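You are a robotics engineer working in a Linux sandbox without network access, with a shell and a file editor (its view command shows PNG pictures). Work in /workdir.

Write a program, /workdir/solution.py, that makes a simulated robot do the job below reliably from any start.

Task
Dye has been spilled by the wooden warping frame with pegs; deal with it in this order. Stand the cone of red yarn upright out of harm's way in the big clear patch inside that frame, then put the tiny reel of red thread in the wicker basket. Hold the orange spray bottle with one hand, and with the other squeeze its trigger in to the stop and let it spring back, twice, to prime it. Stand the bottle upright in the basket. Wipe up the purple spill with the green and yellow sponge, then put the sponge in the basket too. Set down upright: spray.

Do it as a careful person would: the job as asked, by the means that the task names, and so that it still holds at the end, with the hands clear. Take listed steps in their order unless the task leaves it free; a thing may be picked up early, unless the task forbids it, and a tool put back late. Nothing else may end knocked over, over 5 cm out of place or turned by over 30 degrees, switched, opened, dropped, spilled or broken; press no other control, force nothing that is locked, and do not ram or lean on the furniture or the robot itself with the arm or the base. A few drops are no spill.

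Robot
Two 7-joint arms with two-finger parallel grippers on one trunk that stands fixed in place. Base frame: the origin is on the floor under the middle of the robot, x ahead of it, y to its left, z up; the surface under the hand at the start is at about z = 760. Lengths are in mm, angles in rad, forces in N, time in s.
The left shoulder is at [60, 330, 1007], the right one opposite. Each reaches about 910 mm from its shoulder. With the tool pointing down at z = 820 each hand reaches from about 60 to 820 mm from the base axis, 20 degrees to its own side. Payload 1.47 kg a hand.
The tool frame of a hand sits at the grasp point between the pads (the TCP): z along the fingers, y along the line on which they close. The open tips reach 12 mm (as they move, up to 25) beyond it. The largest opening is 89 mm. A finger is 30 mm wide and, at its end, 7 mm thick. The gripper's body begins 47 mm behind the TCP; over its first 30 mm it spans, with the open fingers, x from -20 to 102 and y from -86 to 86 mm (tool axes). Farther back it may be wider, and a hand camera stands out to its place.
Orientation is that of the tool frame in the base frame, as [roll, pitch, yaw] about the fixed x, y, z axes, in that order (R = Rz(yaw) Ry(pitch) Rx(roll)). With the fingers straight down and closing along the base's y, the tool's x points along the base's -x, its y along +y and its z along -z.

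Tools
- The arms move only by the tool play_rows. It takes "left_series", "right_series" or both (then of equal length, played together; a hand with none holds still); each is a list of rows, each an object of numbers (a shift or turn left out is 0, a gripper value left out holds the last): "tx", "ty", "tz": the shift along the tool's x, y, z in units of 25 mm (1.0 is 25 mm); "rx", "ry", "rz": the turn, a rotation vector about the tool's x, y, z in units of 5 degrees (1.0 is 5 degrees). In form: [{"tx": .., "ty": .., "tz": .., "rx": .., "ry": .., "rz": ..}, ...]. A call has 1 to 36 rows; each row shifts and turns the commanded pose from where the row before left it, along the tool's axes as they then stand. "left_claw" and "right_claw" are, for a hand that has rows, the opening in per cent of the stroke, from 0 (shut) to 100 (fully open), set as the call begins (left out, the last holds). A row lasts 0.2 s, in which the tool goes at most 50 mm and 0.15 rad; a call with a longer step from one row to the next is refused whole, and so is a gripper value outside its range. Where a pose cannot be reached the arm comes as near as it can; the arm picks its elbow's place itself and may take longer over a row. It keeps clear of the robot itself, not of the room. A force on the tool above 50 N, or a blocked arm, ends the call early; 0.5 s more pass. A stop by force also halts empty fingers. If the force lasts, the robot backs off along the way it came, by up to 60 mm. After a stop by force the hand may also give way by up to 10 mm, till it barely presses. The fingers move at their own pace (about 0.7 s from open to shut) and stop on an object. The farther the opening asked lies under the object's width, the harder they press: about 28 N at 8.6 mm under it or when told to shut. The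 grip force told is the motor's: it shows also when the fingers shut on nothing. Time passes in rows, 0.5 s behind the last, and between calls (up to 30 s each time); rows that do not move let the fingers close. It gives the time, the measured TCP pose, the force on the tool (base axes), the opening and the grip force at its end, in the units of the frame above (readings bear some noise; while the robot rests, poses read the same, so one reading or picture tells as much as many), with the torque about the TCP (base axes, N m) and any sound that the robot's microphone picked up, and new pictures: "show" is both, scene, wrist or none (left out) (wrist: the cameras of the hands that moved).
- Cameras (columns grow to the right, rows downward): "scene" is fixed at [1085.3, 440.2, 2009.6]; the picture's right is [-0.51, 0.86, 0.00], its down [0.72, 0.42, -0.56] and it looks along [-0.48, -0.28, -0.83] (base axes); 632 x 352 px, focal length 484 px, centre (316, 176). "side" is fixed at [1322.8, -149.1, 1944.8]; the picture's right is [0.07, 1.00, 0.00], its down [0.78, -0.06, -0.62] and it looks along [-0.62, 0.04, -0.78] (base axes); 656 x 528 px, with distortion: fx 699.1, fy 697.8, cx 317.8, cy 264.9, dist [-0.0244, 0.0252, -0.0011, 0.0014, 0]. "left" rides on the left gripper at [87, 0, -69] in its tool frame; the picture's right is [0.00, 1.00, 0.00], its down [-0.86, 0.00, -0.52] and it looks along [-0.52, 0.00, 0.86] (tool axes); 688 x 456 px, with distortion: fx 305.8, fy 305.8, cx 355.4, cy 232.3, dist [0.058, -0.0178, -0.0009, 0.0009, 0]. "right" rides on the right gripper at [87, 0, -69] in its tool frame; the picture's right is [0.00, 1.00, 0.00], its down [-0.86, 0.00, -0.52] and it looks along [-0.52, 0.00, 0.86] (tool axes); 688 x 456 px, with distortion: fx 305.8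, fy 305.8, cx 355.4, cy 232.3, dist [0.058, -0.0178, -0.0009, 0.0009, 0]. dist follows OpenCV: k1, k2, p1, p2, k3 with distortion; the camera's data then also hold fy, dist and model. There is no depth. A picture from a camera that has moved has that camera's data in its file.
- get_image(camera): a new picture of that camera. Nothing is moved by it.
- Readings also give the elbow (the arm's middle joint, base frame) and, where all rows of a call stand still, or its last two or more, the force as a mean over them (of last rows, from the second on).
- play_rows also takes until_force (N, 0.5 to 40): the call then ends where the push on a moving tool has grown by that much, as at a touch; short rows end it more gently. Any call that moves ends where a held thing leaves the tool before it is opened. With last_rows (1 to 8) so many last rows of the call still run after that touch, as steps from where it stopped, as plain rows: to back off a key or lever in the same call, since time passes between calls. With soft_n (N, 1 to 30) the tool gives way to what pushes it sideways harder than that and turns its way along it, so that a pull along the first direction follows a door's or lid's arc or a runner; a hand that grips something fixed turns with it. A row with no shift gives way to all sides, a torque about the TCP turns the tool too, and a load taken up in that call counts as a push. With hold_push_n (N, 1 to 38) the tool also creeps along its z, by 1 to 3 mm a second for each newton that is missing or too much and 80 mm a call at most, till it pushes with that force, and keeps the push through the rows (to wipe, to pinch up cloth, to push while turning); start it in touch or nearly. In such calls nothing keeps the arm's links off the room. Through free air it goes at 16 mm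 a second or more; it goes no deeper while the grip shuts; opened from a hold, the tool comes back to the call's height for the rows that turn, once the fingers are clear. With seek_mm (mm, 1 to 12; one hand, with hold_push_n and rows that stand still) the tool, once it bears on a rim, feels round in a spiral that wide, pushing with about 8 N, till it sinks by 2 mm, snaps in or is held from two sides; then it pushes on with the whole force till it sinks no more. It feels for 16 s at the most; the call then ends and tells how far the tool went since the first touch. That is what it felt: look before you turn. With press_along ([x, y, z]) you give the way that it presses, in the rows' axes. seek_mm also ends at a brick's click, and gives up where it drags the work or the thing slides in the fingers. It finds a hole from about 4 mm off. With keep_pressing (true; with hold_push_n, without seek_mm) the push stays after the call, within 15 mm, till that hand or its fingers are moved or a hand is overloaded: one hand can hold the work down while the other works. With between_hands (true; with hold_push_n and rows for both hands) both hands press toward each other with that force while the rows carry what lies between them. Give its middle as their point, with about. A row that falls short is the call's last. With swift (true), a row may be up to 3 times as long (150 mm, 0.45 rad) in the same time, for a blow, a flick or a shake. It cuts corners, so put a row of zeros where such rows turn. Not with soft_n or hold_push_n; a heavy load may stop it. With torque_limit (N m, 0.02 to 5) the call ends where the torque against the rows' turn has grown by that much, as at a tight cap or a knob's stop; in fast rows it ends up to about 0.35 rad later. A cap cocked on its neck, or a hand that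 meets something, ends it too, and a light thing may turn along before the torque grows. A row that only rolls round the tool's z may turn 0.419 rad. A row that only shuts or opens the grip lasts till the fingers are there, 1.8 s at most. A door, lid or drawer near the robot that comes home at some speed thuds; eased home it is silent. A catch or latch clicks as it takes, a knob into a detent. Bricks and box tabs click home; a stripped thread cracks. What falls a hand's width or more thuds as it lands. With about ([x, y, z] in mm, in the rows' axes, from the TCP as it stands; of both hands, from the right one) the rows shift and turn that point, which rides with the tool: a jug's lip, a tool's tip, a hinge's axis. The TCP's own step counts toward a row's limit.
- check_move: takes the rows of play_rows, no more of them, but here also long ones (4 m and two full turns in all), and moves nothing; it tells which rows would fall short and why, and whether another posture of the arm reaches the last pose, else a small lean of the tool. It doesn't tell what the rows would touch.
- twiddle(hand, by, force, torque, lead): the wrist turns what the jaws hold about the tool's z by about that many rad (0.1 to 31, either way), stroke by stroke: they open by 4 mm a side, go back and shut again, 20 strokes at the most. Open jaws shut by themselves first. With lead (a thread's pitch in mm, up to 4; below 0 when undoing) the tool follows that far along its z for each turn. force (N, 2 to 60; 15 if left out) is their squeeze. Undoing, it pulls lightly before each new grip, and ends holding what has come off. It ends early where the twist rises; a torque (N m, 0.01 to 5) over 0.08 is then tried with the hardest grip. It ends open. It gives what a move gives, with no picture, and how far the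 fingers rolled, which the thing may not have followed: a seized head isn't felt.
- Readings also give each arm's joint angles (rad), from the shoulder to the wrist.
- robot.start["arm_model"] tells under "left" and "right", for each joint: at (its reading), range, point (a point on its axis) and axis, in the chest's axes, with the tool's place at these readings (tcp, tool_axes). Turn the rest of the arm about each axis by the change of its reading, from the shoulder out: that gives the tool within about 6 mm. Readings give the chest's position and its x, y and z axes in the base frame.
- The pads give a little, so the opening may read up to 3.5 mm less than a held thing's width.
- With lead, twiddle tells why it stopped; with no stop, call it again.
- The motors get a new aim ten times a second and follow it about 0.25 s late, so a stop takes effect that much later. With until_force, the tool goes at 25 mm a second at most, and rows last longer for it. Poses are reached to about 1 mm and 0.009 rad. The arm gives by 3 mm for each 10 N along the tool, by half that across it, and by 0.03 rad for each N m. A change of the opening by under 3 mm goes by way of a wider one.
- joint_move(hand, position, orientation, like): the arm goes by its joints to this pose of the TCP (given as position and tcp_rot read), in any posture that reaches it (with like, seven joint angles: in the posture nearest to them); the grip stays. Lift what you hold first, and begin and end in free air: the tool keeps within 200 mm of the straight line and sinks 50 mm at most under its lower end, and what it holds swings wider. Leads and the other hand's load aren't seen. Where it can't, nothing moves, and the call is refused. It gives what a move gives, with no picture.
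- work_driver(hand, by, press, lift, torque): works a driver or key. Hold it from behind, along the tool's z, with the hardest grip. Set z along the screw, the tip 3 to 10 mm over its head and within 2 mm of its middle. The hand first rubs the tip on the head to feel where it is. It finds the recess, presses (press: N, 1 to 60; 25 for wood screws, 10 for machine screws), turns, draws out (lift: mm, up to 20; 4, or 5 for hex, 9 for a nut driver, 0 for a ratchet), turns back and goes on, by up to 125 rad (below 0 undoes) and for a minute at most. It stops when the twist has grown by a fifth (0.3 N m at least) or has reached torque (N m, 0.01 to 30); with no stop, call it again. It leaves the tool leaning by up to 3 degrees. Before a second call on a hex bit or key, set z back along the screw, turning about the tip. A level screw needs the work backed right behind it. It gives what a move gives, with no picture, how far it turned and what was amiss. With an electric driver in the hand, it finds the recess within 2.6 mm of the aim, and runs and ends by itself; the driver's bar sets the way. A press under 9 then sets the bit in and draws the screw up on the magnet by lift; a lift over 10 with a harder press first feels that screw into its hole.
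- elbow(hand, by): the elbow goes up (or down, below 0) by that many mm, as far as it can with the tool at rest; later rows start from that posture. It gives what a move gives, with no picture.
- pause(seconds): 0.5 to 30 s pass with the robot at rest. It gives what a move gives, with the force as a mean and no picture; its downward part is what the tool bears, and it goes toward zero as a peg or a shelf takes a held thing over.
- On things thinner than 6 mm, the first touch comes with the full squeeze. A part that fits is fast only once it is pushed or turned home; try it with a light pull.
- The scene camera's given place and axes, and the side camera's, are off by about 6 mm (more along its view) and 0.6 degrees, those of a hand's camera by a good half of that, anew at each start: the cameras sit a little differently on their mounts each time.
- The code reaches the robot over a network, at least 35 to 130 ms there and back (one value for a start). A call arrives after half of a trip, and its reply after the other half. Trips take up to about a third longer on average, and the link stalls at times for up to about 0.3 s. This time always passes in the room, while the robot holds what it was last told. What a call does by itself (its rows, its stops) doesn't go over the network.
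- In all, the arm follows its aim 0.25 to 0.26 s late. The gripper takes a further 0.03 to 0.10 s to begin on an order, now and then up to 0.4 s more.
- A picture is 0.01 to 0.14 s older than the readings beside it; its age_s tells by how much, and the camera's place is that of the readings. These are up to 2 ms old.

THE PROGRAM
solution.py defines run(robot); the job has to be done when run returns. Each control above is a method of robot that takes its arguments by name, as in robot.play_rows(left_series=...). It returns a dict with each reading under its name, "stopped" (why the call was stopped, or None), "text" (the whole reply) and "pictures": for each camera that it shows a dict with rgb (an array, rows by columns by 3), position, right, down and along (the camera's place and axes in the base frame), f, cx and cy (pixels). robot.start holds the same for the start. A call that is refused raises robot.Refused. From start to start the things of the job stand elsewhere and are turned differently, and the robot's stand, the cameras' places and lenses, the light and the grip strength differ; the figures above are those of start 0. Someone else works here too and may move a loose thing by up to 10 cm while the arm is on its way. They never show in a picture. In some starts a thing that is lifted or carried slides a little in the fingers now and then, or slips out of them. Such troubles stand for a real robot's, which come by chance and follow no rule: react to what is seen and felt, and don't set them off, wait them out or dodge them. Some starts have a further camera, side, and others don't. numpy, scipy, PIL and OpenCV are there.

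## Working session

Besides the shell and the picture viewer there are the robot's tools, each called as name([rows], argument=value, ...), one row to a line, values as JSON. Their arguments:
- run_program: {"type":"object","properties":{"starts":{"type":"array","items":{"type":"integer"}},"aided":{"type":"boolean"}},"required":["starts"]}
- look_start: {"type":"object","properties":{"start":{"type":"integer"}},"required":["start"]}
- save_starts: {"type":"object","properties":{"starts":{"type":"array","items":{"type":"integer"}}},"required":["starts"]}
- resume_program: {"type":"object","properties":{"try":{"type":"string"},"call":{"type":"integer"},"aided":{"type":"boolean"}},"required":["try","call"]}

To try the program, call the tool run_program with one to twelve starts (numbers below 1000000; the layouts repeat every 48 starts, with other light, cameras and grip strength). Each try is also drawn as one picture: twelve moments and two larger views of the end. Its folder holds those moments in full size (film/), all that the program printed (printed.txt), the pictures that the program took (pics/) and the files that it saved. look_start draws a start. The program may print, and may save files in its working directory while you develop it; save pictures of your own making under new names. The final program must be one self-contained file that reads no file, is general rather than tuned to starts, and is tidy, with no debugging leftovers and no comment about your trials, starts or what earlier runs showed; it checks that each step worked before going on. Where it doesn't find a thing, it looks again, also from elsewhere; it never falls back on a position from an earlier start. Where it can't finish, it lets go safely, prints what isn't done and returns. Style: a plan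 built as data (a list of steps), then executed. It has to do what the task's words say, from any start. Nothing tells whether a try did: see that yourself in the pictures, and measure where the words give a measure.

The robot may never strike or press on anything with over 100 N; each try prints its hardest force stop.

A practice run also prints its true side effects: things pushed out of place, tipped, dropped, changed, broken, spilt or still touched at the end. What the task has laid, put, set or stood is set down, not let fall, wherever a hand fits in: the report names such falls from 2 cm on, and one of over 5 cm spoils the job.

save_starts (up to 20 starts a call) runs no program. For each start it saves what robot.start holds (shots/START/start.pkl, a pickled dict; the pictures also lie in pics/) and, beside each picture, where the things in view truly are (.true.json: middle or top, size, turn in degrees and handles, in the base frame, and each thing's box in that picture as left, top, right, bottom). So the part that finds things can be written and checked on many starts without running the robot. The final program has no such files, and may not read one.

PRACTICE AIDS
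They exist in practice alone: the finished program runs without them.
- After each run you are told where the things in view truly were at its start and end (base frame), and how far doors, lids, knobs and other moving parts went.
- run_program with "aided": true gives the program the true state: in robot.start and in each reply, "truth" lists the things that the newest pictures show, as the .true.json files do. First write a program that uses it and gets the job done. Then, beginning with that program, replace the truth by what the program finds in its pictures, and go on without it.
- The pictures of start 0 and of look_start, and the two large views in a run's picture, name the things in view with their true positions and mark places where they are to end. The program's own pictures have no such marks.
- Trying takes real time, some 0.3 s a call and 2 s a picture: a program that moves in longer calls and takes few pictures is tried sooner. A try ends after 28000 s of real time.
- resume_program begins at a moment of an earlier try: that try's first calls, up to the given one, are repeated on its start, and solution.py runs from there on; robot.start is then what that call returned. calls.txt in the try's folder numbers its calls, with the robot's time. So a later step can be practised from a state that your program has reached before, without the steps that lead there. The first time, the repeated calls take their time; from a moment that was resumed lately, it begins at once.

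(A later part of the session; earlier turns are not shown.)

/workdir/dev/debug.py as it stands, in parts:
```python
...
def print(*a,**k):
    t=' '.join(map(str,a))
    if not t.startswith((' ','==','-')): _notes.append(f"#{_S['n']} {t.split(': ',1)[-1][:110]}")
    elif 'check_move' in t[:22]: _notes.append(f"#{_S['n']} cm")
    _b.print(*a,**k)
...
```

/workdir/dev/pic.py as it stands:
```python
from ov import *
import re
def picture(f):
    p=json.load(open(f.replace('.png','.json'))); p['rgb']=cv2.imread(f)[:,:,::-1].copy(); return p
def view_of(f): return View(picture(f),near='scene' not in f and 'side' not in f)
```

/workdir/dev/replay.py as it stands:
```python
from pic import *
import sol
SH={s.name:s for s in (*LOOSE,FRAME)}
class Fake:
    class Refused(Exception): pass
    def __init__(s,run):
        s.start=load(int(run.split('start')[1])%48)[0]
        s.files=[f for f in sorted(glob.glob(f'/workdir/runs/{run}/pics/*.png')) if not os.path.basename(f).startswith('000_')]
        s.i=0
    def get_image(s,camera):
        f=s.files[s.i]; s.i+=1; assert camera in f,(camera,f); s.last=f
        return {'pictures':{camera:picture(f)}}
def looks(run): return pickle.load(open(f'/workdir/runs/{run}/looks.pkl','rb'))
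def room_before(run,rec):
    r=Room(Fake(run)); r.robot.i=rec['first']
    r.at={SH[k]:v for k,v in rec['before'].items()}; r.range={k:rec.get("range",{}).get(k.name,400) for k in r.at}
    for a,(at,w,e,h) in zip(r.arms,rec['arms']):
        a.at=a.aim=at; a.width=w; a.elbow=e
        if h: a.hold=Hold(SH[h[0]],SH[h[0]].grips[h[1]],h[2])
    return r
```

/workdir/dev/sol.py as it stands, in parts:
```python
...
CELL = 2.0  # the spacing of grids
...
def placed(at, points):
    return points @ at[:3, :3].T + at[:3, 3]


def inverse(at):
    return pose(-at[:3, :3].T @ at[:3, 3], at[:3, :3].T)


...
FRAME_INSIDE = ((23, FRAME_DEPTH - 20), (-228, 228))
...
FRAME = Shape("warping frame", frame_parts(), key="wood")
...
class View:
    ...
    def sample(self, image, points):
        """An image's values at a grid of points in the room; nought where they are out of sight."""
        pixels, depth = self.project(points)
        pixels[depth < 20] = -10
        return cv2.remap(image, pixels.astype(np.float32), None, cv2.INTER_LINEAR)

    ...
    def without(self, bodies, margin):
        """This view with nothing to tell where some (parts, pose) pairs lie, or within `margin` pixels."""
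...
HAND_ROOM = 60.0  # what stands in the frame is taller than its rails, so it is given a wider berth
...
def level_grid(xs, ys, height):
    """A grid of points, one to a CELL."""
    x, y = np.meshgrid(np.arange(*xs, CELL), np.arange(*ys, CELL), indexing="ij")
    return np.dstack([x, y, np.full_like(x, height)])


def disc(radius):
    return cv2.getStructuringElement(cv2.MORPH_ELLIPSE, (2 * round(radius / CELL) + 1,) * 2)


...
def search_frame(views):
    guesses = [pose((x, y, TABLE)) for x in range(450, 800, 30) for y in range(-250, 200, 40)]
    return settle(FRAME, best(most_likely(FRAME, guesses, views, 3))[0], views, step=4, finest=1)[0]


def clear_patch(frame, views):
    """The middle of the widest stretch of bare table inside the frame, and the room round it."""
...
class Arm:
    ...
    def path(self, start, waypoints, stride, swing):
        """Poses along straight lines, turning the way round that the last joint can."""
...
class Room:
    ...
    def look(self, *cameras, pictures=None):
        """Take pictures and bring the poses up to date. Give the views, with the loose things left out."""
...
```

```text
---------------------------------------------------------------------------------------------------------------------------------------------------------------------------------------------------------------------------------------------------------------------------------------------------------------------------------------------------------------------------------------------------------------------------------------------------------------------------------------------------------------------------------------------------------------------------------------------------------------------------------------------------------------------------------------------------------------------------------------------------------------------------------------------------------------------------------------------------------------------------------------------------------------------------------------------------------------------------------------------------------------------------------------------------------------------------------------------------------------------------------------------------------------------------------------------------------------------------------------------------------------------------------------------------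--------------------------------------------------------------------------------------------------------------------------------------------------------------------------------------------------------------------------------------------------------------------------------------------------------------------------------------------------------------------------------------------------------------------------------------------------------------------------------------------------------------------------------------------------------------------------------------------------------------------------------------------------------------------------------------------------------------------------------------------------------------------------------------------------------------------------------------------------------------------------------------------------------------------------------------------------------------------------------------------------------------------------------------------------------------------------------------------------------------------------------------------------------------------------------------------------------------------------------------------------------------------------
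#185 The job is done.

start 38: the program ran to its end; ended at 394 s after 176 calls; force stops 0; side effects: none; picture: runs/023_start38/film.png
truly, at the start (base frame, mm): small yarn cone middle [428.0, 115.0, 847.0], turned -164.0 degrees; space inside the warping board top [700.0, 120.0, 760.0], turned -90.0 degrees; thread spool middle [306.0, -299.0, 781.0], turned -143.0 degrees; wicker basket middle [312.0, 308.0, 805.0], turned 179.0 degrees; stain remover spray middle [314.0, -95.0, 872.0], turned 18.0 degrees; stain remover spray trigger middle [285.0, -104.0, 940.0], turned to -0.0 degrees (shut 0.0, open 20.0); basket top [312.0, 308.0, 768.0], turned 179.0 degrees; sponge middle [294.0, 72.0, 776.0]; taut yarn hank middle [576.0, 0.0, 813.0], turned -90.0 degrees; yarn end middle [712.0, 132.0, 769.0]; yarn snippet middle [688.0, 105.0, 761.0]; yarn end middle [706.0, 107.0, 770.0]
truly, at the end (base frame, mm): small yarn cone middle [679.0, 103.0, 847.0], turned -115.0 degrees; space inside the warping board top [700.0, 120.0, 760.0], turned -90.0 degrees; thread spool middle [323.0, 252.0, 789.0], turned -60.0 degrees; wicker basket middle [306.0, 308.0, 805.0], turned 178.0 degrees; stain remover spray middle [274.0, 269.0, 880.0], turned 134.0 degrees; stain remover spray trigger middle [295.0, 247.0, 948.0], turned to -0.0 degrees (shut 0.0, open 20.0); basket top [306.0, 308.0, 768.0], turned 178.0 degrees; sponge middle [324.0, 327.0, 784.0]; yarn scale tare button middle [544.0, 755.0, 781.0], slid to -0.0 (shut 0.0, open 2.0)
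truly, parts that move: stain remover spray trigger turns from 0 (shut) to 20 (open) degrees: -0 at the start, -0 to 20 on the way, -0 at the end; yarn scale tare button slides from 0 (shut) to 2 (open) mm: -0 at the start, -0 to -0 on the way, -0 at the end
-----------------------------------------------------------------------------------------------------------------------------------------------------------------------------------------------------------------------------------------------------------------------------------------------------------------------------------------------------------------------------------------------------------------------------------------------------------------------------------------------------------------------------------------------------------------------------------------------------------------------------------------------------------------------------------------------------------------------------------------------------------------------------------------------------------------------------------------------------------------------------------------------------------------------------------------------------------------------------------------------------------------------------------------------------------------------------------------------------------------------------------------------------------------------------------------------------------------------------------------------------------------------------------------------------------------------------------------------------------------------------------------------------------------------------------------------------------------------------------------------------------------------------------------------------------------------------------------------------------------------------------------------------------------------------------------------------------------------------------------------------------------------------------------------------------------------------------------------------------------------------------------------------------------------------------------------------------------------------------------------------------------------------------------------------------------------------------------------------------------------------------------------------------------------------------------------------------------------------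------------------------------------------------------------------------------------------------------------------------------------------------------------------------------------------------------------------------------------------------------------------------------------------------------------------------------------------------
#176 The job is done.

start 41: the program ran to its end; ended at 402 s after 180 calls; force stops 0; side effects: none; picture: runs/023_start41/film.png
truly, at the start (base frame, mm): small yarn cone middle [525.0, 125.0, 847.0], turned -8.0 degrees; space inside the warping board top [800.0, 120.0, 760.0], turned -90.0 degrees; thread spool middle [462.0, -191.0, 781.0], turned 151.0 degrees; wicker basket middle [388.0, 307.0, 805.0], turned -173.0 degrees; stain remover spray middle [440.0, -316.0, 872.0], turned -178.0 degrees; stain remover spray trigger middle [471.0, -315.0, 940.0], turned to -0.0 degrees (shut 0.0, open 20.0); basket top [388.0, 307.0, 768.0], turned -173.0 degrees; sponge middle [388.0, -41.0, 776.0]; taut yarn hank middle [676.0, 0.0, 813.0], turned -90.0 degrees
truly, at the end (base frame, mm): small yarn cone middle [842.0, 155.0, 847.0], turned 37.0 degrees; space inside the warping board top [800.0, 120.0, 760.0], turned -90.0 degrees; thread spool middle [345.0, 263.0, 789.0], turned 84.0 degrees; wicker basket middle [381.0, 307.0, 805.0], turned -171.0 degrees; stain remover spray middle [344.0, 344.0, 880.0], turned -128.0 degrees; stain remover spray trigger middle [363.0, 368.0, 948.0], turned to -0.0 degrees (shut 0.0, open 20.0); basket top [381.0, 307.0, 768.0], turned -171.0 degrees; sponge middle [403.0, 291.0, 784.0]
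truly, parts that move: stain remover spray trigger turns from 0 (shut) to 20 (open) degrees: -0 at the start, -0 to 20 on the way, -0 at the end
----------------------------------------------------------------------------------------------------------------------------------------------------------------------------------------------------------------------------------------------------------------------------------------------------------------------------------------------------------------------------------------------------------------------------------------------------------------------------------------------------------------------------------------------------------------------------------------------------------------------------------------------------------------------------------------------------------------------------------------------------------------------------------------------------------------------------------------------------------------------------------------------------------------------------------------------------------------------------------------------------------------------------------------------------------------------------------------------------------------------------------------------------------------------------------------------------------------------------------------------------------------------------------------------------------------------------------------------------------------------------------------------------------------------------------------------------------------------------------------------------------------------------------------------------------------------------------------------------------------------------------------------------------------------------------------------------------------------------------------------------------------------------------------------------------------------------------------------------------------------------------------------------------------------------------------------------------------------------------------------------------------------------------------------------------------------------------------------------------------------------------------------------------------------------------------------------------------------------------------------------------------------------------------------------------------------------------------------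-------------------------------------------------------------------------------------------------------------------------------------------------------------------------------------------------------------------------------
#180 The job is done.

start 35: the program ran to its end; ended at 494 s after 235 calls; force stops 0; side effects: none; picture: runs/023_start35/film.png
truly, at the start (base frame, mm): small yarn cone middle [475.0, 24.0, 847.0], turned 90.0 degrees; space inside the warping board top [750.0, 70.0, 760.0], turned -90.0 degrees; thread spool middle [309.0, -288.0, 781.0], turned -16.0 degrees; wicker basket middle [354.0, 228.0, 805.0], turned -167.0 degrees; stain remover spray middle [452.0, -379.0, 872.0], turned -30.0 degrees; stain remover spray trigger middle [425.0, -363.0, 940.0], turned to -0.0 degrees (shut 0.0, open 20.0); basket top [354.0, 228.0, 768.0], turned -167.0 degrees; sponge middle [343.0, 35.0, 776.0]; taut yarn hank middle [626.0, -50.0, 813.0], turned -90.0 degrees
truly, at the end (base frame, mm): small yarn cone middle [765.0, 67.0, 847.0], turned 104.0 degrees; space inside the warping board top [750.0, 70.0, 760.0], turned -90.0 degrees; thread spool middle [407.0, 198.0, 789.0], turned 100.0 degrees; wicker basket middle [354.0, 228.0, 805.0], turned -167.0 degrees; stain remover spray middle [322.0, 191.0, 880.0], turned -32.0 degrees; stain remover spray trigger middle [296.0, 208.0, 948.0], turned to -0.0 degrees (shut 0.0, open 20.0); basket top [354.0, 228.0, 768.0], turned -167.0 degrees; sponge middle [366.0, 253.0, 784.0]; yarn scale tare button middle [594.0, 705.0, 781.0], slid to -0.0 (shut 0.0, open 2.0)
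truly, parts that move: stain remover spray trigger turns from 0 (shut) to 20 (open) degrees: -0 at the start, -0 to 20 on the way, -0 at the end; yarn scale tare button slides from 0 (shut) to 2 (open) mm: -0 at the start, -0 to -0 on the way, -0 at the end
-----------------------------------------------------------------------------------------------------------------------------------------------------------------------------------------------------------------------------------------------------------------------------------------------------------------------------------------------------------------------------------------------------------------------------------------------------------------------------------------------------------------------------------------------------------------------------------------------------------------------------------------------------------------------------------------------------------------------------------------------------------------------------------------------------------------------------------------------------------------------------------------------------------------------------------------------------------------------------------------------------------------------------------------------------------------------------------------------------------------------------------------------------------------------------------------------------------------------------------------------------------------------------------------------------------------------------------------------------------------------------------------------------------------------------------------------------------------------------------------------------------------------------------------------------------------------------------------------------------------------------------------------------------------------------------------------------------------------------------------------------------------------------------------------------------------------------------------------------------------------------------------------------------------------------------------------------------------------------------------------------------------------------------------------------------------------------------------------------------------------------------------------------------------------------------------------------------------------------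--------------------------------------------------------------------------------------------------------------------------------------------------------------------------------------------------------------------------
#27 the cone of red yarn touched something on its way | #62 cm | #63 cm | #104 the spray bottle slid in the fingers | #235 The job is done.

start 42: the program ran to its end; ended at 494 s after 219 calls; force stops 0; side effects: none; picture: runs/023_start42/film.png
truly, at the start (base frame, mm): small yarn cone middle [335.0, -167.0, 847.0], turned 124.0 degrees; space inside the warping board top [750.0, 20.0, 760.0], turned -90.0 degrees; thread spool middle [349.0, -257.0, 781.0], turned -173.0 degrees; wicker basket middle [347.0, 199.0, 805.0], turned -168.0 degrees; stain remover spray middle [441.0, -431.0, 872.0], turned 33.0 degrees; stain remover spray trigger middle [415.0, -448.0, 940.0], turned to -0.0 degrees (shut 0.0, open 20.0); basket top [347.0, 199.0, 768.0], turned -168.0 degrees; sponge middle [494.0, 14.0, 776.0]; taut yarn hank middle [626.0, -100.0, 813.0], turned -90.0 degrees
truly, at the end (base frame, mm): small yarn cone middle [741.0, 47.0, 847.0], turned 154.0 degrees; space inside the warping board top [750.0, 20.0, 760.0], turned -90.0 degrees; thread spool middle [309.0, 151.0, 789.0], turned 119.0 degrees; wicker basket middle [345.0, 199.0, 805.0], turned -168.0 degrees; stain remover spray middle [296.0, 217.0, 880.0], turned 57.0 degrees; stain remover spray trigger middle [279.0, 192.0, 948.0], turned to -0.0 degrees (shut 0.0, open 20.0); basket top [345.0, 199.0, 768.0], turned -168.0 degrees; sponge middle [369.0, 183.0, 784.0]
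truly, parts that move: stain remover spray trigger turns from 0 (shut) to 20 (open) degrees: -0 at the start, -0 to 20 on the way, -0 at the end; yarn scale tare button slides from 0 (shut) to 2 (open) mm: -0 at the start, -0 to -0 on the way, -0 at the end
-----------------------------------------------------------------------------------------------------------------------------------------------------------------------------------------------------------------------------------------------------------------------------------------------------------------------------------------------------------------------------------------------------------------------------------------------------------------------------------------------------------------------------------------------------------------------------------------------------------------------------------------------------------------------------------------------------------------------------------------------------------------------------------------------------------------------------------------------------------------------------------------------------------------------------------------------------------------------------------------------------------------------------------------------------------------------------------------------------------------------------------------------------------------------------------------------------------------------------------------------------------------------------------------------------------------------------------------------------------------------------------------------------------------------------------------------------------------------------------------------------------------------------------------------------------------------------------------------------------------------------------------------------------------------------------------------------------------------------------------------------------------------------------------------------------------------------------------------------------------------------------------------------------------------------------------------------------------------------------------------------------------------------------------------------------------------------------------------------------------------------------------------------------------------------------------------------------------------------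----------------------------------------------------------------------------------------------------------------------------------------------------------------------------------------------------------------------------------------------------------------------------------------
#27 the cone of red yarn touched something on its way | #219 The job is done.

start 43: the program ran to its end; ended at 452 s after 198 calls; force stops 0; side effects: none; picture: runs/023_start43/film.png
truly, at the start (base frame, mm): small yarn cone middle [407.0, 5.0, 847.0], turned -115.0 degrees; space inside the warping board top [700.0, 70.0, 760.0], turned -90.0 degrees; thread spool middle [319.0, -173.0, 781.0], turned -173.0 degrees; wicker basket middle [347.0, 201.0, 805.0], turned 5.0 degrees; stain remover spray middle [404.0, -322.0, 872.0], turned 66.0 degrees; stain remover spray trigger middle [391.0, -350.0, 940.0], turned to -0.0 degrees (shut 0.0, open 20.0); basket top [347.0, 201.0, 768.0], turned 5.0 degrees; sponge middle [250.0, -170.0, 776.0]; taut yarn hank middle [576.0, -50.0, 813.0], turned -90.0 degrees
truly, at the end (base frame, mm): small yarn cone middle [695.0, 71.0, 847.0], turned -85.0 degrees; space inside the warping board top [700.0, 70.0, 760.0], turned -90.0 degrees; thread spool middle [312.0, 157.0, 789.0], turned 131.0 degrees; wicker basket middle [347.0, 201.0, 805.0], turned 5.0 degrees; stain remover spray middle [317.0, 235.0, 880.0], turned -131.0 degrees; stain remover spray trigger middle [338.0, 258.0, 948.0], turned to -0.0 degrees (shut 0.0, open 20.0); basket top [347.0, 201.0, 768.0], turned 5.0 degrees; sponge middle [370.0, 183.0, 784.0]; yarn scale tare button middle [544.0, 705.0, 781.0], slid to -0.0 (shut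 0.0, open 2.0)
truly, parts that move: stain remover spray trigger turns from 0 (shut) to 20 (open) degrees: -0 at the start, -0 to 20 on the way, -0 at the end; yarn scale tare button slides from 0 (shut) to 2 (open) mm: -0 at the start, -0 to -0 on the way, -0 at the end
-------------------------------------------------------------------------------------------------------------------------------------------------------------------------------------------------------------------------------------------------------------------------------------------------------------------------------------------------------------------------------------------------------------------------------------------------------------------------------------------------------------------------------------------------------------------------------------------------------------------------------------------------------------------------------------------------------------------------------------------------------------------------------------------------------------------------------------------------------------------------------------------------------------------------------------------------------------------------------------------------------------------------------------------------------------------------------------------------------------------------------------------------------------------------------------------------------------------------------------------------------------------------------------------------------------------------------------------------------------------------------------------------------------------------------------------------------------------------------------------------------------------------------------------------------------------------------------------------------------------------------------------------------------------------------------------------------------------------------------------------------------------------------------------------------------------------------------------------------------------------------------------------------------------------------------------------------------------------------------------------------------------------------------------------------------------------------------------------------------------------------------------------------------------------------------------------------------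----------------------------------------------------------------------------------------------------------------------------------------------------------------------------------------------------------------------------------------------------------------------------------------------------------------------------------------------------------------
#198 The job is done.

start 44: the program ran to its end; ended at 517 s after 245 calls; force stops 0; side effects: none; picture: runs/023_start44/film.png
truly, at the start (base frame, mm): small yarn cone middle [474.0, 5.0, 847.0], turned 111.0 degrees; space inside the warping board top [750.0, 70.0, 760.0], turned -90.0 degrees; thread spool middle [302.0, -131.0, 781.0], turned 47.0 degrees; wicker basket middle [350.0, 216.0, 805.0], turned -6.0 degrees; stain remover spray middle [418.0, -435.0, 872.0], turned -111.0 degrees; stain remover spray trigger middle [429.0, -406.0, 940.0], turned to -0.0 degrees (shut 0.0, open 20.0); basket top [350.0, 216.0, 768.0], turned -6.0 degrees; sponge middle [323.0, 41.0, 776.0]; taut yarn hank middle [626.0, -50.0, 813.0], turned -90.0 degrees
truly, at the end (base frame, mm): small yarn cone middle [747.0, 55.0, 847.0], turned 125.0 degrees; space inside the warping board top [750.0, 70.0, 760.0], turned -90.0 degrees; thread spool middle [388.0, 252.0, 789.0], turned 71.0 degrees; wicker basket middle [347.0, 216.0, 805.0], turned -6.0 degrees; stain remover spray middle [320.0, 262.0, 880.0], turned -142.0 degrees; stain remover spray trigger middle [344.0, 280.0, 948.0], turned to -0.0 degrees (shut 0.0, open 20.0); basket top [347.0, 216.0, 768.0], turned -6.0 degrees; sponge middle [362.0, 195.0, 784.0]
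truly, parts that move: stain remover spray trigger turns from 0 (shut) to 20 (open) degrees: -0 at the start, -0 to 20 on the way, -0 at the end; yarn scale tare button slides from 0 (shut) to 2 (open) mm: -0 at the start, -0 to -0 on the way, -0 at the end
-----------------------------------------------------------------------------------------------------------------------------------------------------------------------------------------------------------------------------------------------------------------------------------------------------------------------------------------------------------------------------------------------------------------------------------------------------------------------------------------------------------------------------------------------------------------------------------------------------------------------------------------------------------------------------------------------------------------------------------------------------------------------------------------------------------------------------------------------------------------------------------------------------------------------------------------------------------------------------------------------------------------------------------------------------------------------------------------------------------------------------------------------------------------------------------------------------------------------------------------------------------------------------------------------------------------------------------------------------------------------------------------------------------------------------------------------------------------------------------------------------------------------------------------------------------------------------------------------------------------------------------------------------------------------------------------------------------------------------------------------------------------------------------------------------------------------------------------------------------------------------------------------------------------------------------------------------------------------------------------------------------------------------------------------------------------------------------------------------------------------------------------------------------------------------------------------------------------------------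--------------------------------------------------------------------------------------------------------------------------------------------------------------------------------------------------------------------------
#65 the reel of red thread met something on its way down | #81 the reel of red thread met something on its way down | #245 The job is done.

start 45: the program ran to its end; ended at 482 s after 222 calls; force stops 0; side effects: none; picture: runs/023_start45/film.png
truly, at the start (base frame, mm): small yarn cone middle [499.0, 102.0, 847.0], turned -32.0 degrees; space inside the warping board top [800.0, 120.0, 760.0], turned -90.0 degrees; thread spool middle [459.0, -124.0, 781.0], turned 9.0 degrees; wicker basket middle [392.0, 309.0, 805.0], turned 167.0 degrees; stain remover spray middle [374.0, -283.0, 872.0], turned 6.0 degrees; stain remover spray trigger middle [344.0, -286.0, 940.0], turned to -0.0 degrees (shut 0.0, open 20.0); basket top [392.0, 309.0, 768.0], turned 167.0 degrees; sponge middle [351.0, 57.0, 776.0]; taut yarn hank middle [676.0, 0.0, 813.0], turned -90.0 degrees
truly, at the end (base frame, mm): small yarn cone middle [798.0, 111.0, 847.0], turned -18.0 degrees; space inside the warping board top [800.0, 120.0, 760.0], turned -90.0 degrees; thread spool middle [342.0, 276.0, 789.0], turned -164.0 degrees; wicker basket middle [392.0, 309.0, 805.0], turned 167.0 degrees; stain remover spray middle [376.0, 357.0, 880.0], turned -148.0 degrees; stain remover spray trigger middle [401.0, 374.0, 948.0], turned to -0.0 degrees (shut 0.0, open 20.0); basket top [392.0, 309.0, 768.0], turned 167.0 degrees; sponge middle [403.0, 285.0, 784.0]
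truly, parts that move: stain remover spray trigger turns from 0 (shut) to 20 (open) degrees: -0 at the start, -0 to 20 on the way, -0 at the end
----------------------------------------------------------------------------------------------------------------------------------------------------------------------------------------------------------------------------------------------------------------------------------------------------------------------------------------------------------------------------------------------------------------------------------------------------------------------------------------------------------------------------------------------------------------------------------------------------------------------------------------------------------------------------------------------------------------------------------------------------------------------------------------------------------------------------------------------------------------------------------------------------------------------------------------------------------------------------------------------------------------------------------------------------------------------------------------------------------------------------------------------------------------------------------------------------------------------------------------------------------------------------------------------------------------------------------------------------------------------------------------------------------------------------------------------------------------------------------------------------------------------------------------------------------------------------------------------------------------------------------------------------------------------------------------------------------------------------------------------------------------------------------------------------------------------------------------------------------------------------------------------------------------------------------------------------------------------------------------------------------------------------------------------------------------------------------------------------------------------------------------------------------------------------------------------------------------------------------------------------------------------------------------------------------------------------------------------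-------------------------------------------------------------------------------------------------------------------------------------------------------------------------------------------------------------------------------
#222 The job is done.

start 46: the program ran to its end; ended at 590 s after 318 calls; force stops 0; side effects: none; picture: runs/023_start46/film.png
truly, at the start (base frame, mm): small yarn cone middle [457.0, 99.0, 847.0], turned -129.0 degrees; space inside the warping board top [700.0, 120.0, 760.0], turned -90.0 degrees; thread spool middle [327.0, -218.0, 781.0], turned 63.0 degrees; wicker basket middle [310.0, 306.0, 805.0], turned 161.0 degrees; stain remover spray middle [318.0, -120.0, 872.0], turned 167.0 degrees; stain remover spray trigger middle [348.0, -127.0, 940.0], turned to -0.0 degrees (shut 0.0, open 20.0); basket top [310.0, 306.0, 768.0], turned 161.0 degrees; sponge middle [313.0, 83.0, 776.0]; taut yarn hank middle [576.0, 0.0, 813.0], turned -90.0 degrees; yarn snippet middle [688.0, 105.0, 761.0]; yarn end middle [712.0, 132.0, 769.0]; yarn end middle [706.0, 107.0, 770.0]
truly, at the end (base frame, mm): small yarn cone middle [692.0, 116.0, 848.0], turned -114.0 degrees; space inside the warping board top [700.0, 120.0, 760.0], turned -90.0 degrees; thread spool middle [333.0, 258.0, 789.0], turned 14.0 degrees; wicker basket middle [307.0, 307.0, 805.0], turned 161.0 degrees; stain remover spray middle [265.0, 280.0, 880.0], turned 117.0 degrees; stain remover spray trigger middle [279.0, 252.0, 948.0], turned to -0.0 degrees (shut 0.0, open 20.0); basket top [307.0, 307.0, 768.0], turned 161.0 degrees; sponge middle [329.0, 320.0, 784.0]; yarn scale tare button middle [544.0, 755.0, 781.0], slid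 to -0.0 (shut 0.0, open 2.0)
truly, parts that move: stain remover spray trigger turns from 0 (shut) to 20 (open) degrees: -0 at the start, -0 to 20 on the way, -0 at the end; yarn scale tare button slides from 0 (shut) to 2 (open) mm: -0 at the start, -0 to -0 on the way, -0 at the end
----------------------------------------------------------------------------------------------------------------------------------------------------------------------------------------------------------------------------------------------------------------------------------------------------------------------------------------------------------------------------------------------------------------------------------------------------------------------------------------------------------------------------------------------------------------------------------------------------------------------------------------------------------------------------------------------------------------------------------------------------------------------------------------------------------------------------------------------------------------------------------------------------------------------------------------------------------------------------------------------------------------------------------------------------------------------------------------------------------------------------------------------------------------------------------------------------------------------------------------------------------------------------------------------------------------------------------------------------------------------------------------------------------------------------------------------------------------------------------------------------------------------------------------------------------------------------------------------------------------------------------------------------------------------------------------------------------------------------------------------------------------------------------------------------------------------------------------------------------------------------------------------------------------------------------------------------------------------------------------------------------------------------------------------------------------------------------------------------------------------
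#56 cm | #57 cm | #58 cm | #59 cm | #61 cm | #62 cm | #63 cm | #64 cm | #64 there is no way to set the reel of red thread down | #68 cm | #69 cm | #70 cm | #71 cm | #73 cm | #74 cm | #75 cm | #76 cm | #76 there is no way to set the reel of red thread down | #127 the spray bottle slid in the fingers | #150 the spray bottle touched something on its way | #183 the right hand touched something | #208 the spray bottle slid in the fingers | #318 The job is done.

start 47: the simulator could not run this start; take another
```

```bash
cd /workdir; ls runs | tail -14; tail -c 600 runs/023_start26/printed.txt; echo; tail -3 runs/023_start26/calls.txt; ls runs/023_start47 runs/023_start26; free -m; cat dev/q15.py; cat dev/lg.sh; grep -h "done cpu" runs/023_start*/printed.txt | grep patch | awk '{print $NF, $(NF-1), $(NF-2)}' | uniq
```

```text
022_start40
022_start41
023_start25
023_start26
023_start35
023_start37
023_start38
023_start41
023_start42
023_start43
023_start44
023_start45
023_start46
023_start47
287] [fingers <take <take_for]  
  #42 t=94 l 21r  at [263, -145, 1025] tilt 20 w 59.4 g 0 F [0.8, 0.0, 0.1] el [54, 301, 1302] [move <travel <come_to]  
  #43 image left [view <look <_dlook <come_to]
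     look ('left',) 0.2s: bottle[257, -267, 872] e[8, 22, 0] a180; basket[314, 280, 804] e[1, 4, 0] a-1; reel[267, -144, 782] e[1, 3, 0]  
  #44 t=95 l 1r  at [264, -141, 1025] tilt 20 w 59.4 g 0 F [0.3, 0.0, -1.1] el [53, 311, 1304] [move <come_to <take]  
  #45 t=103 l 35r {'until_force': 6.0} at [263, -141, 851] tilt 20 w 59.4 g 0 F [0.0, -1.1, 0.3] el [119, 246, 1289] [move <feel <come_to]  

43 94.1 s get_image
44 95.1 s play_rows
45 102.7 s play_rows
runs/023_start26:
calls.txt
film
film.png
pics
printed.txt
solution.py

runs/023_start47:
looks.pkl
pics
printed.txt
solution.py
               total        used        free      shared  buff/cache   available
Mem:            3984         342        3576          13         292        3642
Swap:              0           0           0
from replay import *
import sys
def patch_of(run,draw=False):
    L=looks(run); views=[]
    for rec in L[:2]:
        room=room_before(run,rec)
        views+=room.look(*rec['cams'],pictures=room.robot.start['pictures'] if rec['start'] else None) if not rec['start'] else room.look(*rec['cams'],pictures={c:picture(f'/workdir/runs/{run}/pics/000_{c}.png') if os.path.exists(f'/workdir/runs/{run}/pics/000_{c}.png') else room.robot.start['pictures'][c] for c in rec['cams']})
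    F=search_frame(views); close=[v for v in views if v.near]
    return F,close,L
if __name__=='__main__':
  ims=[]
  for run in sys.argv[1:]:
    F,close,L=patch_of(run); p,free=clear_patch(F,close)
    print(run,F[:2,3].round(),placed(inverse(F),p).round(),free)
    grid=placed(F,level_grid(*FRAME_INSIDE,0)); row=[]
    for v in close:
        b=v.without([(FRAME.parts,F)],5).open
        im=np.dstack([v.sample(v.value,grid)]*3)*255; im[...,2]=np.maximum(im[...,2],(v.sample(v.saturation,grid)>0.3)*200); im[v.sample(b,grid)<.5]*=0.3
        im[...,0]=np.maximum(im[...,0],255*(v.sample(b*(v.value>=0.45),grid)>.5))
        row.append(cv2.resize(np.clip(im,0,255).astype(np.uint8)[::-1,::-1],None,fx=1.6,fy=1.6))
    ims.append(np.hstack(row))
  cv2.imwrite('r.png',np.vstack(ims))
#!/bin/bash
# lg.sh run from to width
grep -v " image " /workdir/runs/$1/printed.txt | grep -v "^-----" | sed -e 's/ el \[[^]]*\]//' -e "s/'until_force'/uf/" -e "s/'left_claw'\|'right_claw'/claw/" | awk -v a=${2:-0} -v b=${3:-9999} '{ if (match($0,/^  #[0-9]+/)) n=substr($0,4,RLENGTH-3)+0; if (n>=a && n<=b) print }' | sed -E "s, <[a-z_]+\],],; s,STOP stopped in row ([0-9]+) .[a-z]+ hand.: the force on the tool ch.*,TOUCH\1,; s/, /,/g; s/ +/ /g" | cut -c1-${4:-220}
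760] 48, [853,
760] 109, [701,
760] 70, [763,
760] 60, [774,
760] 105, [692,
760] 154, [844,
760] 45, [741,
760] 69, [699,
760] 51, [743,
760] 106, [800,
760] 116, [694,
760] 100, [815,
```

View /workdir/runs/023_start41/film.png

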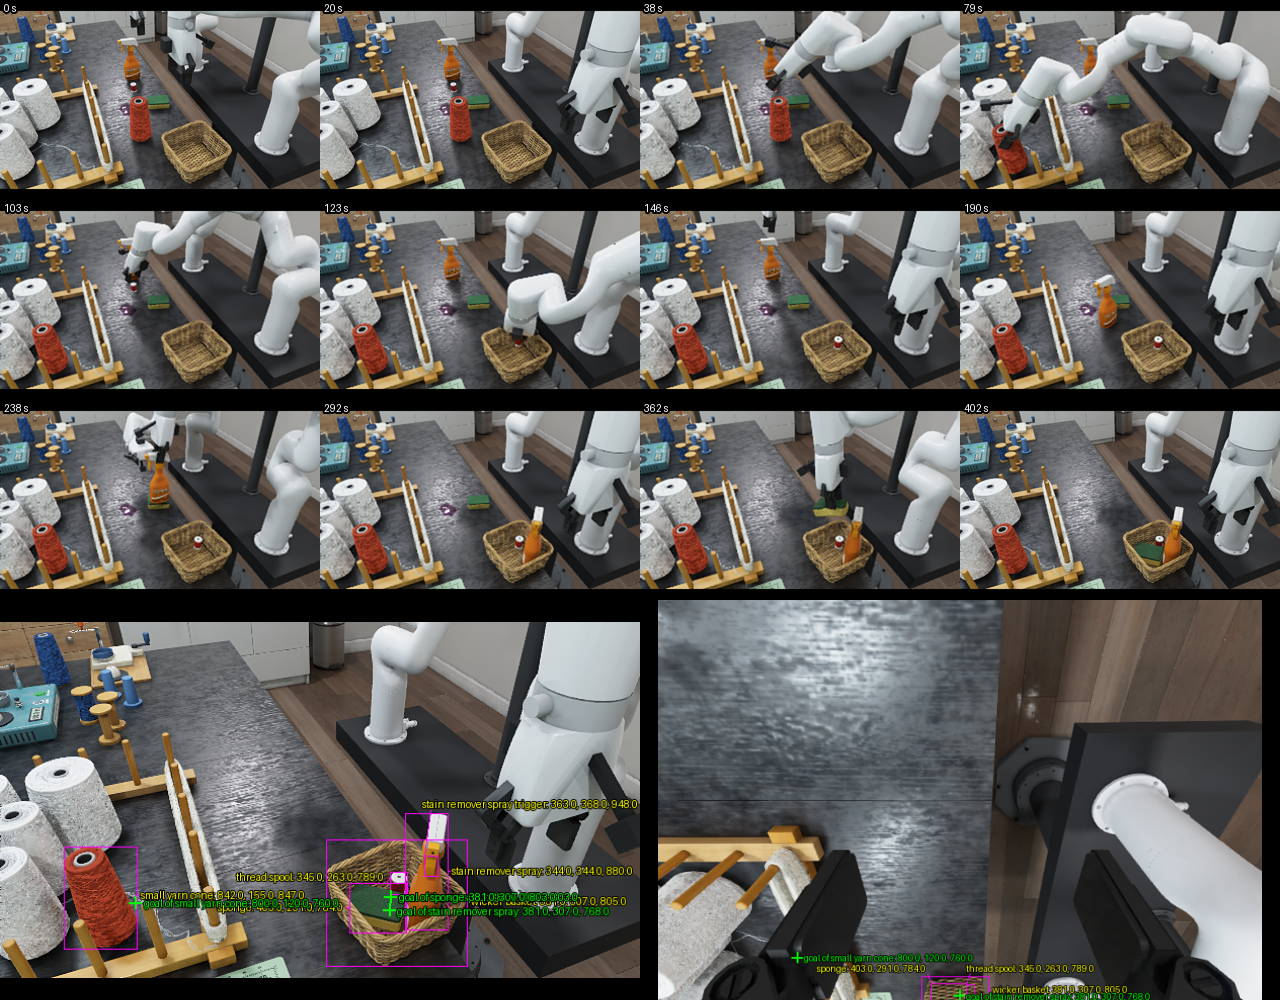

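```bash
cd /workdir/dev; cat replay.py; tail -c 1500 ../runs/023_start47/printed.txt | grep -v "^----" | cut -c1-300; ./lg.sh 023_start41 0 16 200; ls ../runs/023_start41/pics | head -20
```

```text
from pic import *
import sol
SH={s.name:s for s in (*LOOSE,FRAME)}
class Fake:
    class Refused(Exception): pass
    def __init__(s,run):
        s.start=load(int(run.split('start')[1])%48)[0]
        s.files=[f for f in sorted(glob.glob(f'/workdir/runs/{run}/pics/*.png')) if not os.path.basename(f).startswith('000_')]
        s.i=0
    def get_image(s,camera):
        f=s.files[s.i]; s.i+=1; assert camera in f,(camera,f); s.last=f
        return {'pictures':{camera:picture(f)}}
def looks(run): return pickle.load(open(f'/workdir/runs/{run}/looks.pkl','rb'))
def room_before(run,rec):
    r=Room(Fake(run)); r.robot.i=rec['first']
    r.at={SH[k]:v for k,v in rec['before'].items()}; r.range={k:rec.get("range",{}).get(k.name,400) for k in r.at}
    for a,(at,w,e,h) in zip(r.arms,rec['arms']):
        a.at=a.aim=at; a.width=w; a.elbow=e
        if h: a.hold=Hold(SH[h[0]],SH[h[0]].grips[h[1]],h[2])
    return r
#232 the reel of red thread is not to be seen | #252 CRASH KeyError(<<run_path>.Shape object at 0x7f66e25682d0>) lies_in_basket:1447 <confirm:1498 <carry_out:1702 
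== find the things,the frame and the spill
 look ('scene','left','right') 2.6s: cone[524,126,847] e[-1,1,0]; bottle[436,-317,872] e[-4,-1,0] a-1; basket[385,306,804] e[-3,-1,0] a-0; sponge[385,-40,776] e[-3,1,0] a0; reel[460,-190,782] e[-2,1,0
 #1 t=10 l 36r at [350,509,1099] tilt 0 w 88.7 g 0 F [0.9,0.3,-0.3] [move <travel] 
 #2 t=11 l 1r at [350,509,1099] tilt 0 w 88.7 g 0 F [0.6,-0.4,0.2] [move <travel] 
 #3 t=19 r 36r at [350,-510,1102] tilt 0 w 88.5 g 0 F [-0.5,0.5,0.3] [move <travel] 
 #4 t=20 r 1r at [350,-510,1101] tilt 0 w 88.5 g 0 F [0.0,-0.1,0.2] [move <travel] 
 look ('scene','left','right') 0.3s: cone[524,126,847] e[-1,1,0]; bottle[436,-317,872] e[-4,-1,0] a-1; basket[385,306,804] e[-3,-1,0] a-0; sponge[385,-40,776] e[-3,1,0] a0; reel[460,-190,782] e[-2,1,0
 #9 t=26 l 18r at [694,106,1056] tilt 30 w 88.7 g 0 F [0.1,0.5,0.9] [move <travel] 
 look ('left',) 0.1s: reel[460,-190,782] e[-2,1,0] 
 done cpu 6s dye 4988 patch [844,154,760]
== stand the cone of red yarn in the frame's clear patch
 #11 t=31 l 18r at [348,511,1098] tilt 0 w 88.7 g 0 F [0.0,1.1,-0.6] [move <travel] 
 look ('scene','left','right') 0.3s: cone[524,126,847] e[-1,1,0]; bottle[436,-317,872] e[-4,-1,0] a-1; basket[385,306,804] e[-3,-1,0] a-0; sponge[385,-40,776] e[-3,1,0] a0; reel[460,-190,782] e[-2,1,0
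 #16 t=33 l 2r {claw: 100.0} at [349,511,1098] tilt 0 w 88.7 g 0 F [-0.7,0.1,0.2] [fingers <take] 
000_left.json
000_left.png
000_right.json
000_right.png
000_scene.json
000_scene.png
000_side.json
000_side.png
007_scene.json
007_scene.png
008_left.json
008_left.png
009_right.json
009_right.png
013_left.json
013_left.png
016_scene.json
016_scene.png
017_left.json
017_left.png
```

```bash
cd /workdir/dev; cat > q15.py <<'EOF'
from replay import *
import sys
def patch_of(run):
    L=looks(run); views=[]; F=None
    for rec in L[:3]:
        room=room_before(run,rec)
        if rec['start']: views+=room.look(*rec['cams'],pictures={c:picture(f'/workdir/runs/{run}/pics/000_{c}.png') for c in rec['cams']})
        else: views+=room.look(*rec['cams'])
    F=search_frame(views); close=[v for v in views if v.near]
    return F,close,L
if __name__=='__main__':
  ims=[]
  for run in sys.argv[1:]:
    F,close,L=patch_of(run); p,free=clear_patch(F,close)
    print(run,F[:2,3].round(),placed(inverse(F),p).round(),free)
    grid=placed(F,level_grid(*FRAME_INSIDE,0)); row=[]
    for v in close:
        b=v.without([(FRAME.parts,F)],5).open
        im=np.dstack([v.sample(v.value,grid)]*3)*255; im[...,2]=np.maximum(im[...,2],(v.sample(v.saturation,grid)>0.3)*200); im[v.sample(b,grid)<.5]*=0.3
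        im[...,0]=np.maximum(im[...,0],255*(v.sample(b*(v.value>=0.45),grid)>.5))
        row.append(cv2.resize(np.clip(im,0,255).astype(np.uint8)[::-1,::-1],None,fx=1.1,fy=1.1))
    ims.append(np.hstack(row))
  cv2.imwrite('r.png',np.vstack(ims))
EOF
python3 q15.py 023_start41 023_start25 023_start37 023_start42; python3 -c "
import cv2,numpy as np,glob
ims=[cv2.imread(sorted(glob.glob(f'/workdir/runs/023_start{n}/pics/01[2-5]_left.png'))[0]) for n in (41,25,37,42)]
cv2.imwrite('r2.png',np.vstack([np.hstack(ims[:2]),np.hstack(ims[2:])]))"
```

```text
023_start41 [679.   3.] [164. 152.   0.] 76.20777893066406
023_start25 [680. -96.] [174. 143.   0.] 88.0
023_start37 [630. -48.] [145. 108.   0.] 120.207763671875
023_start42 [630. -97.] [111. 142.   0.] 86.0Traceback (most recent call last):
  File "<string>", line 3, in <module>
    ims=[cv2.imread(sorted(glob.glob(f'/workdir/runs/023_start{n}/pics/01[2-5]_left.png'))[0]) for n in (41,25,37,42)]
                    ~~~~~~~~~~~~~~~~~~~~~~~~~~~~~~~~~~~~~~~~~~~~~~~~~~~~~~~~~~~~~~~~~~~~~~^^^
IndexError: list index out of range
```

View /workdir/dev/r.png

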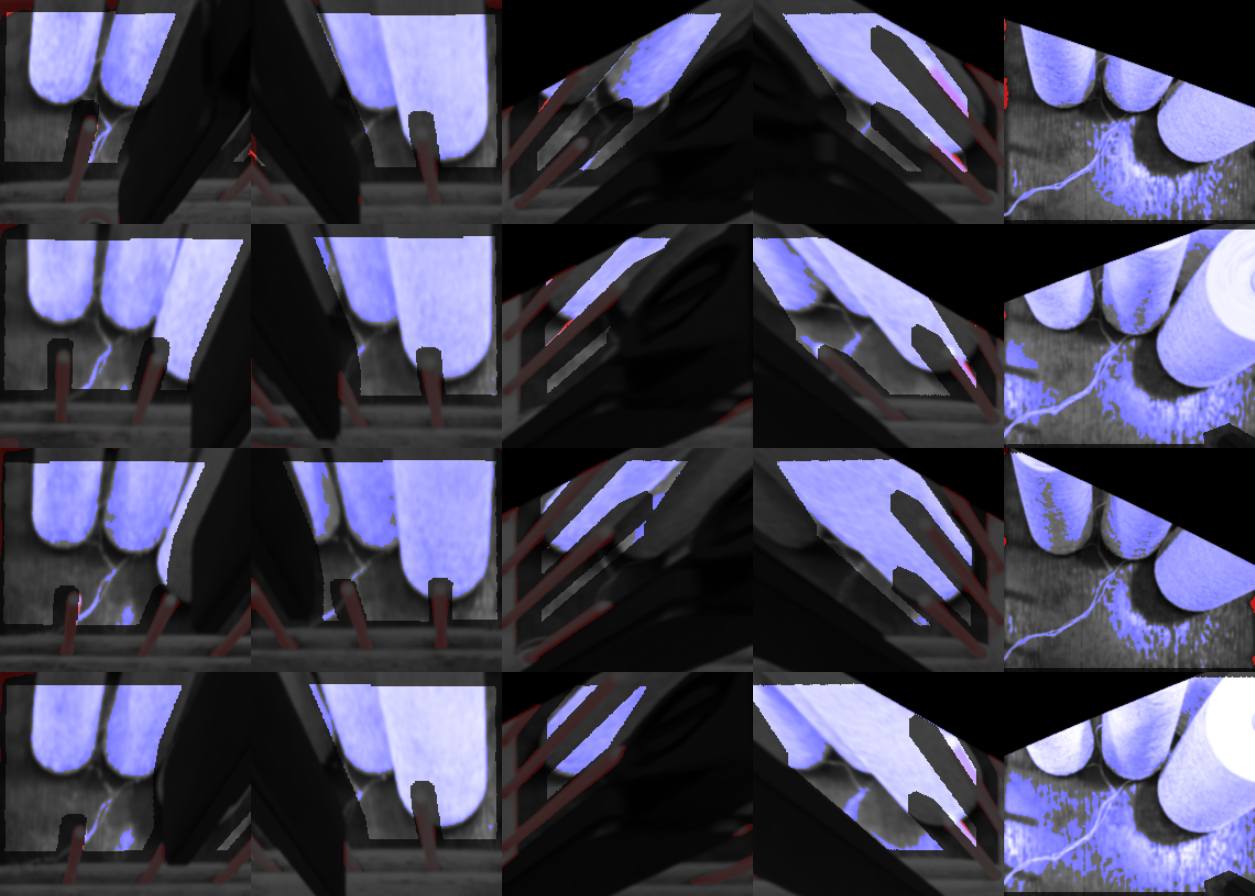

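View /workdir/dev/r2.png

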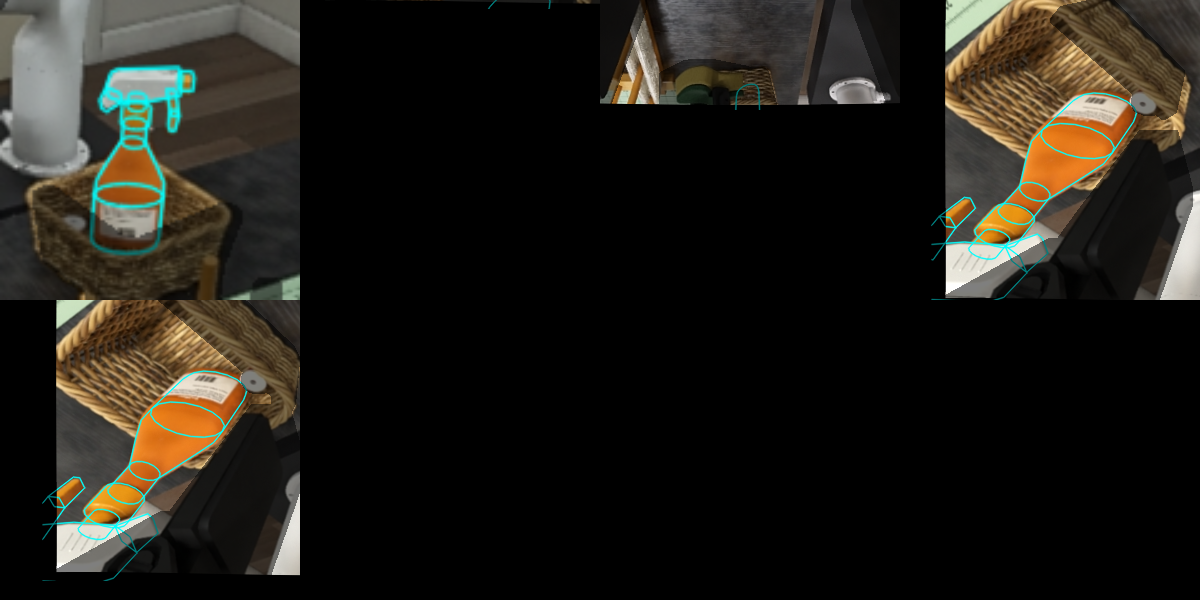

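```bash
cd /workdir/dev; cat > q16.py <<'EOF'
from replay import *
import sys, q15
def cp(frame, views, heights, scene):
    grid = placed(frame, level_grid(*FRAME_INSIDE, 0))
    bare = np.zeros(grid.shape[:2], bool)
    for view in views:
        if not (scene or view.near): continue
        table = view.without([(FRAME.parts, frame)], 5 if view.near else 2).open * (view.value < 0.45) * (view.saturation < 0.3)
        for h in heights: bare |= view.sample(table, grid + h*Z) > 0.5
    taken = cv2.morphologyEx((~bare).astype(np.uint8), cv2.MORPH_OPEN, disc(24))
    to_things = cv2.distanceTransform(1 - taken, cv2.DIST_L2, 5)
    to_rails = cv2.distanceTransform(np.pad(np.ones_like(taken), 1), cv2.DIST_L2, 5)[1:-1, 1:-1]
    room = np.minimum(to_rails * CELL, to_things * CELL - HAND_ROOM)
    stretches = cv2.connectedComponents((room > 0.9 * room.max()).astype(np.uint8))[1]
    im=np.dstack([taken*255,bare*120,(room > 0.9 * room.max())*255]).astype(np.uint8)[::-1,::-1]
    return placed(inverse(frame),grid[stretches == stretches.flat[room.argmax()]].mean(0))[:2].round(), round(float(room.max())), im
ims=[]
for run in sorted(os.path.basename(d) for d in glob.glob('/workdir/runs/023_*') if os.path.exists(d+'/looks.pkl')):
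    L=looks(run); views=[]
    for rec in L[:3]:
        room=room_before(run,rec)
        views+=room.look(*rec['cams'],pictures={c:picture(f'/workdir/runs/{run}/pics/000_{c}.png') for c in rec['cams']}) if rec['start'] else room.look(*rec['cams'])
    F=search_frame(views)
    R=[cp(F,views,h,s) for h,s in (((0,),1),((0,50),1),((0,50,100),0),((0,50,100),1))]
    print(run,*[r[:2] for r in R]); ims.append(np.vstack([r[2] for r in R]))
cv2.imwrite('r.png',cv2.resize(np.hstack(ims),None,fx=.55,fy=.55))
EOF
python3 q16.py
```

```text
023_start25 (array([133., 113.]), 111) (array([133., 113.]), 111) (array([131., 114.]), 110) (array([133., 113.]), 111)
023_start35 (array([156., 110.]), 119) (array([156., 110.]), 119) (array([155., 108.]), 121) (array([162., 108.]), 121)
023_start37 (array([144., 107.]), 121) (array([160., 105.]), 124) (array([154.,  66.]), 135) (array([154.,  66.]), 135)
023_start38 (array([114.,  96.]), 94) (array([116.,  98.]), 96) (array([147., 104.]), 122) (array([147., 104.]), 122)
023_start41 (array([132., 118.]), 108) (array([132., 118.]), 108) (array([132., 118.]), 108) (array([132., 118.]), 108)
023_start42 (array([114.,  91.]), 94) (array([117.,  93.]), 98) (array([116., 105.]), 96) (array([117.,  93.]), 98)
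023_start43 (array([121., 121.]), 100) (array([121., 110.]), 100) (array([121., 121.]), 100) (array([121., 110.]), 100)
023_start44 (array([114.,  99.]), 94) (array([114.,  99.]), 94) (array([114., 100.]), 94) (array([114.,  99.]), 94)
023_start45 (array([111.,  97.]), 92) (array([111.,  97.]), 92) (array([110., 106.]), 91) (array([111.,  97.]), 92)
023_start46 (array([117.,  98.]), 96) (array([117.,  98.]), 96) (array([167., 114.]), 116) (array([171., 104.]), 126)
023_start47 (array([128., 116.]), 106) (array([152., 100.]), 126) (array([160., 111.]), 120) (array([152., 100.]), 126)
```

View /workdir/dev/r.png

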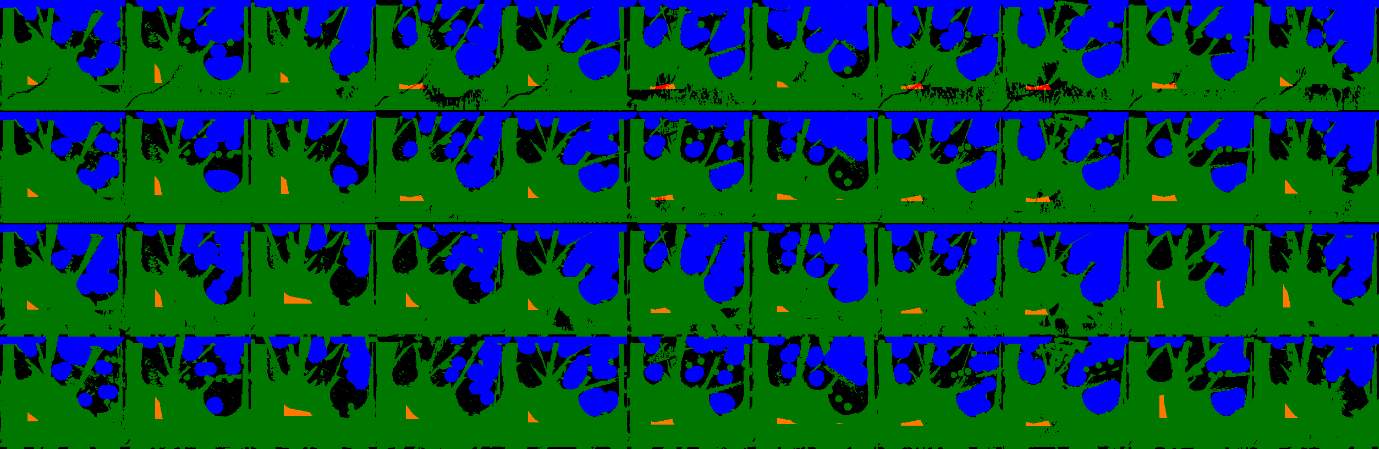

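```bash
cd /workdir/dev; sed -i 's/def cp(frame, views, heights, scene):/def cp(frame, views, heights, thr, scene=1):/; s/(view.value < 0.45)/(view.value < thr)/; s/for h,s in (((0,),1),((0,50),1),((0,50,100),0),((0,50,100),1))/for h,s in (((0,),.38),((0,60),.38),((0,50,100),.32),((0,50,100),.27))/; s/disc(24)/disc(20)/' q16.py; python3 q16.py
```

```text
023_start25 (array([120., 106.]), 100) (array([120., 106.]), 100) (array([119., 107.]), 100) (array([118., 107.]), 98)
023_start35 (array([107., 101.]), 88) (array([107., 101.]), 88) (array([105., 103.]), 85) (array([104., 102.]), 84)
023_start37 (array([128., 116.]), 107) (array([128., 114.]), 108) (array([125., 117.]), 106) (array([126., 118.]), 105)
023_start38 (array([118., 170.]), 59) (array([109.,  88.]), 90) (array([107.,  89.]), 88) (array([129., 164.]), 63)
023_start41 (array([105., 101.]), 85) (array([105., 101.]), 85) (array([104., 100.]), 85) (array([108., 161.]), 68)
023_start42 (array([  68., -203.]), 28) (array([111.,  95.]), 92) (array([109.,  95.]), 90) (array([109.,  96.]), 90)
023_start43 (array([105., 101.]), 86) (array([105.,  89.]), 86) (array([104.,  86.]), 85) (array([104.,  85.]), 85)
023_start44 (array([129., 179.]), 50) (array([109., 102.]), 89) (array([108., 102.]), 88) (array([147., 174.]), 54)
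023_start45 (array([  62., -198.]), 32) (array([110.,  97.]), 91) (array([110.,  98.]), 91) (array([160., 180.]), 48)
023_start46 (array([113., 108.]), 93) (array([113., 108.]), 93) (array([112., 107.]), 92) (array([112., 107.]), 92)
023_start47 (array([113.,  91.]), 94) (array([113.,  84.]), 94) (array([113.,  94.]), 94) (array([112.,  95.]), 92)
```

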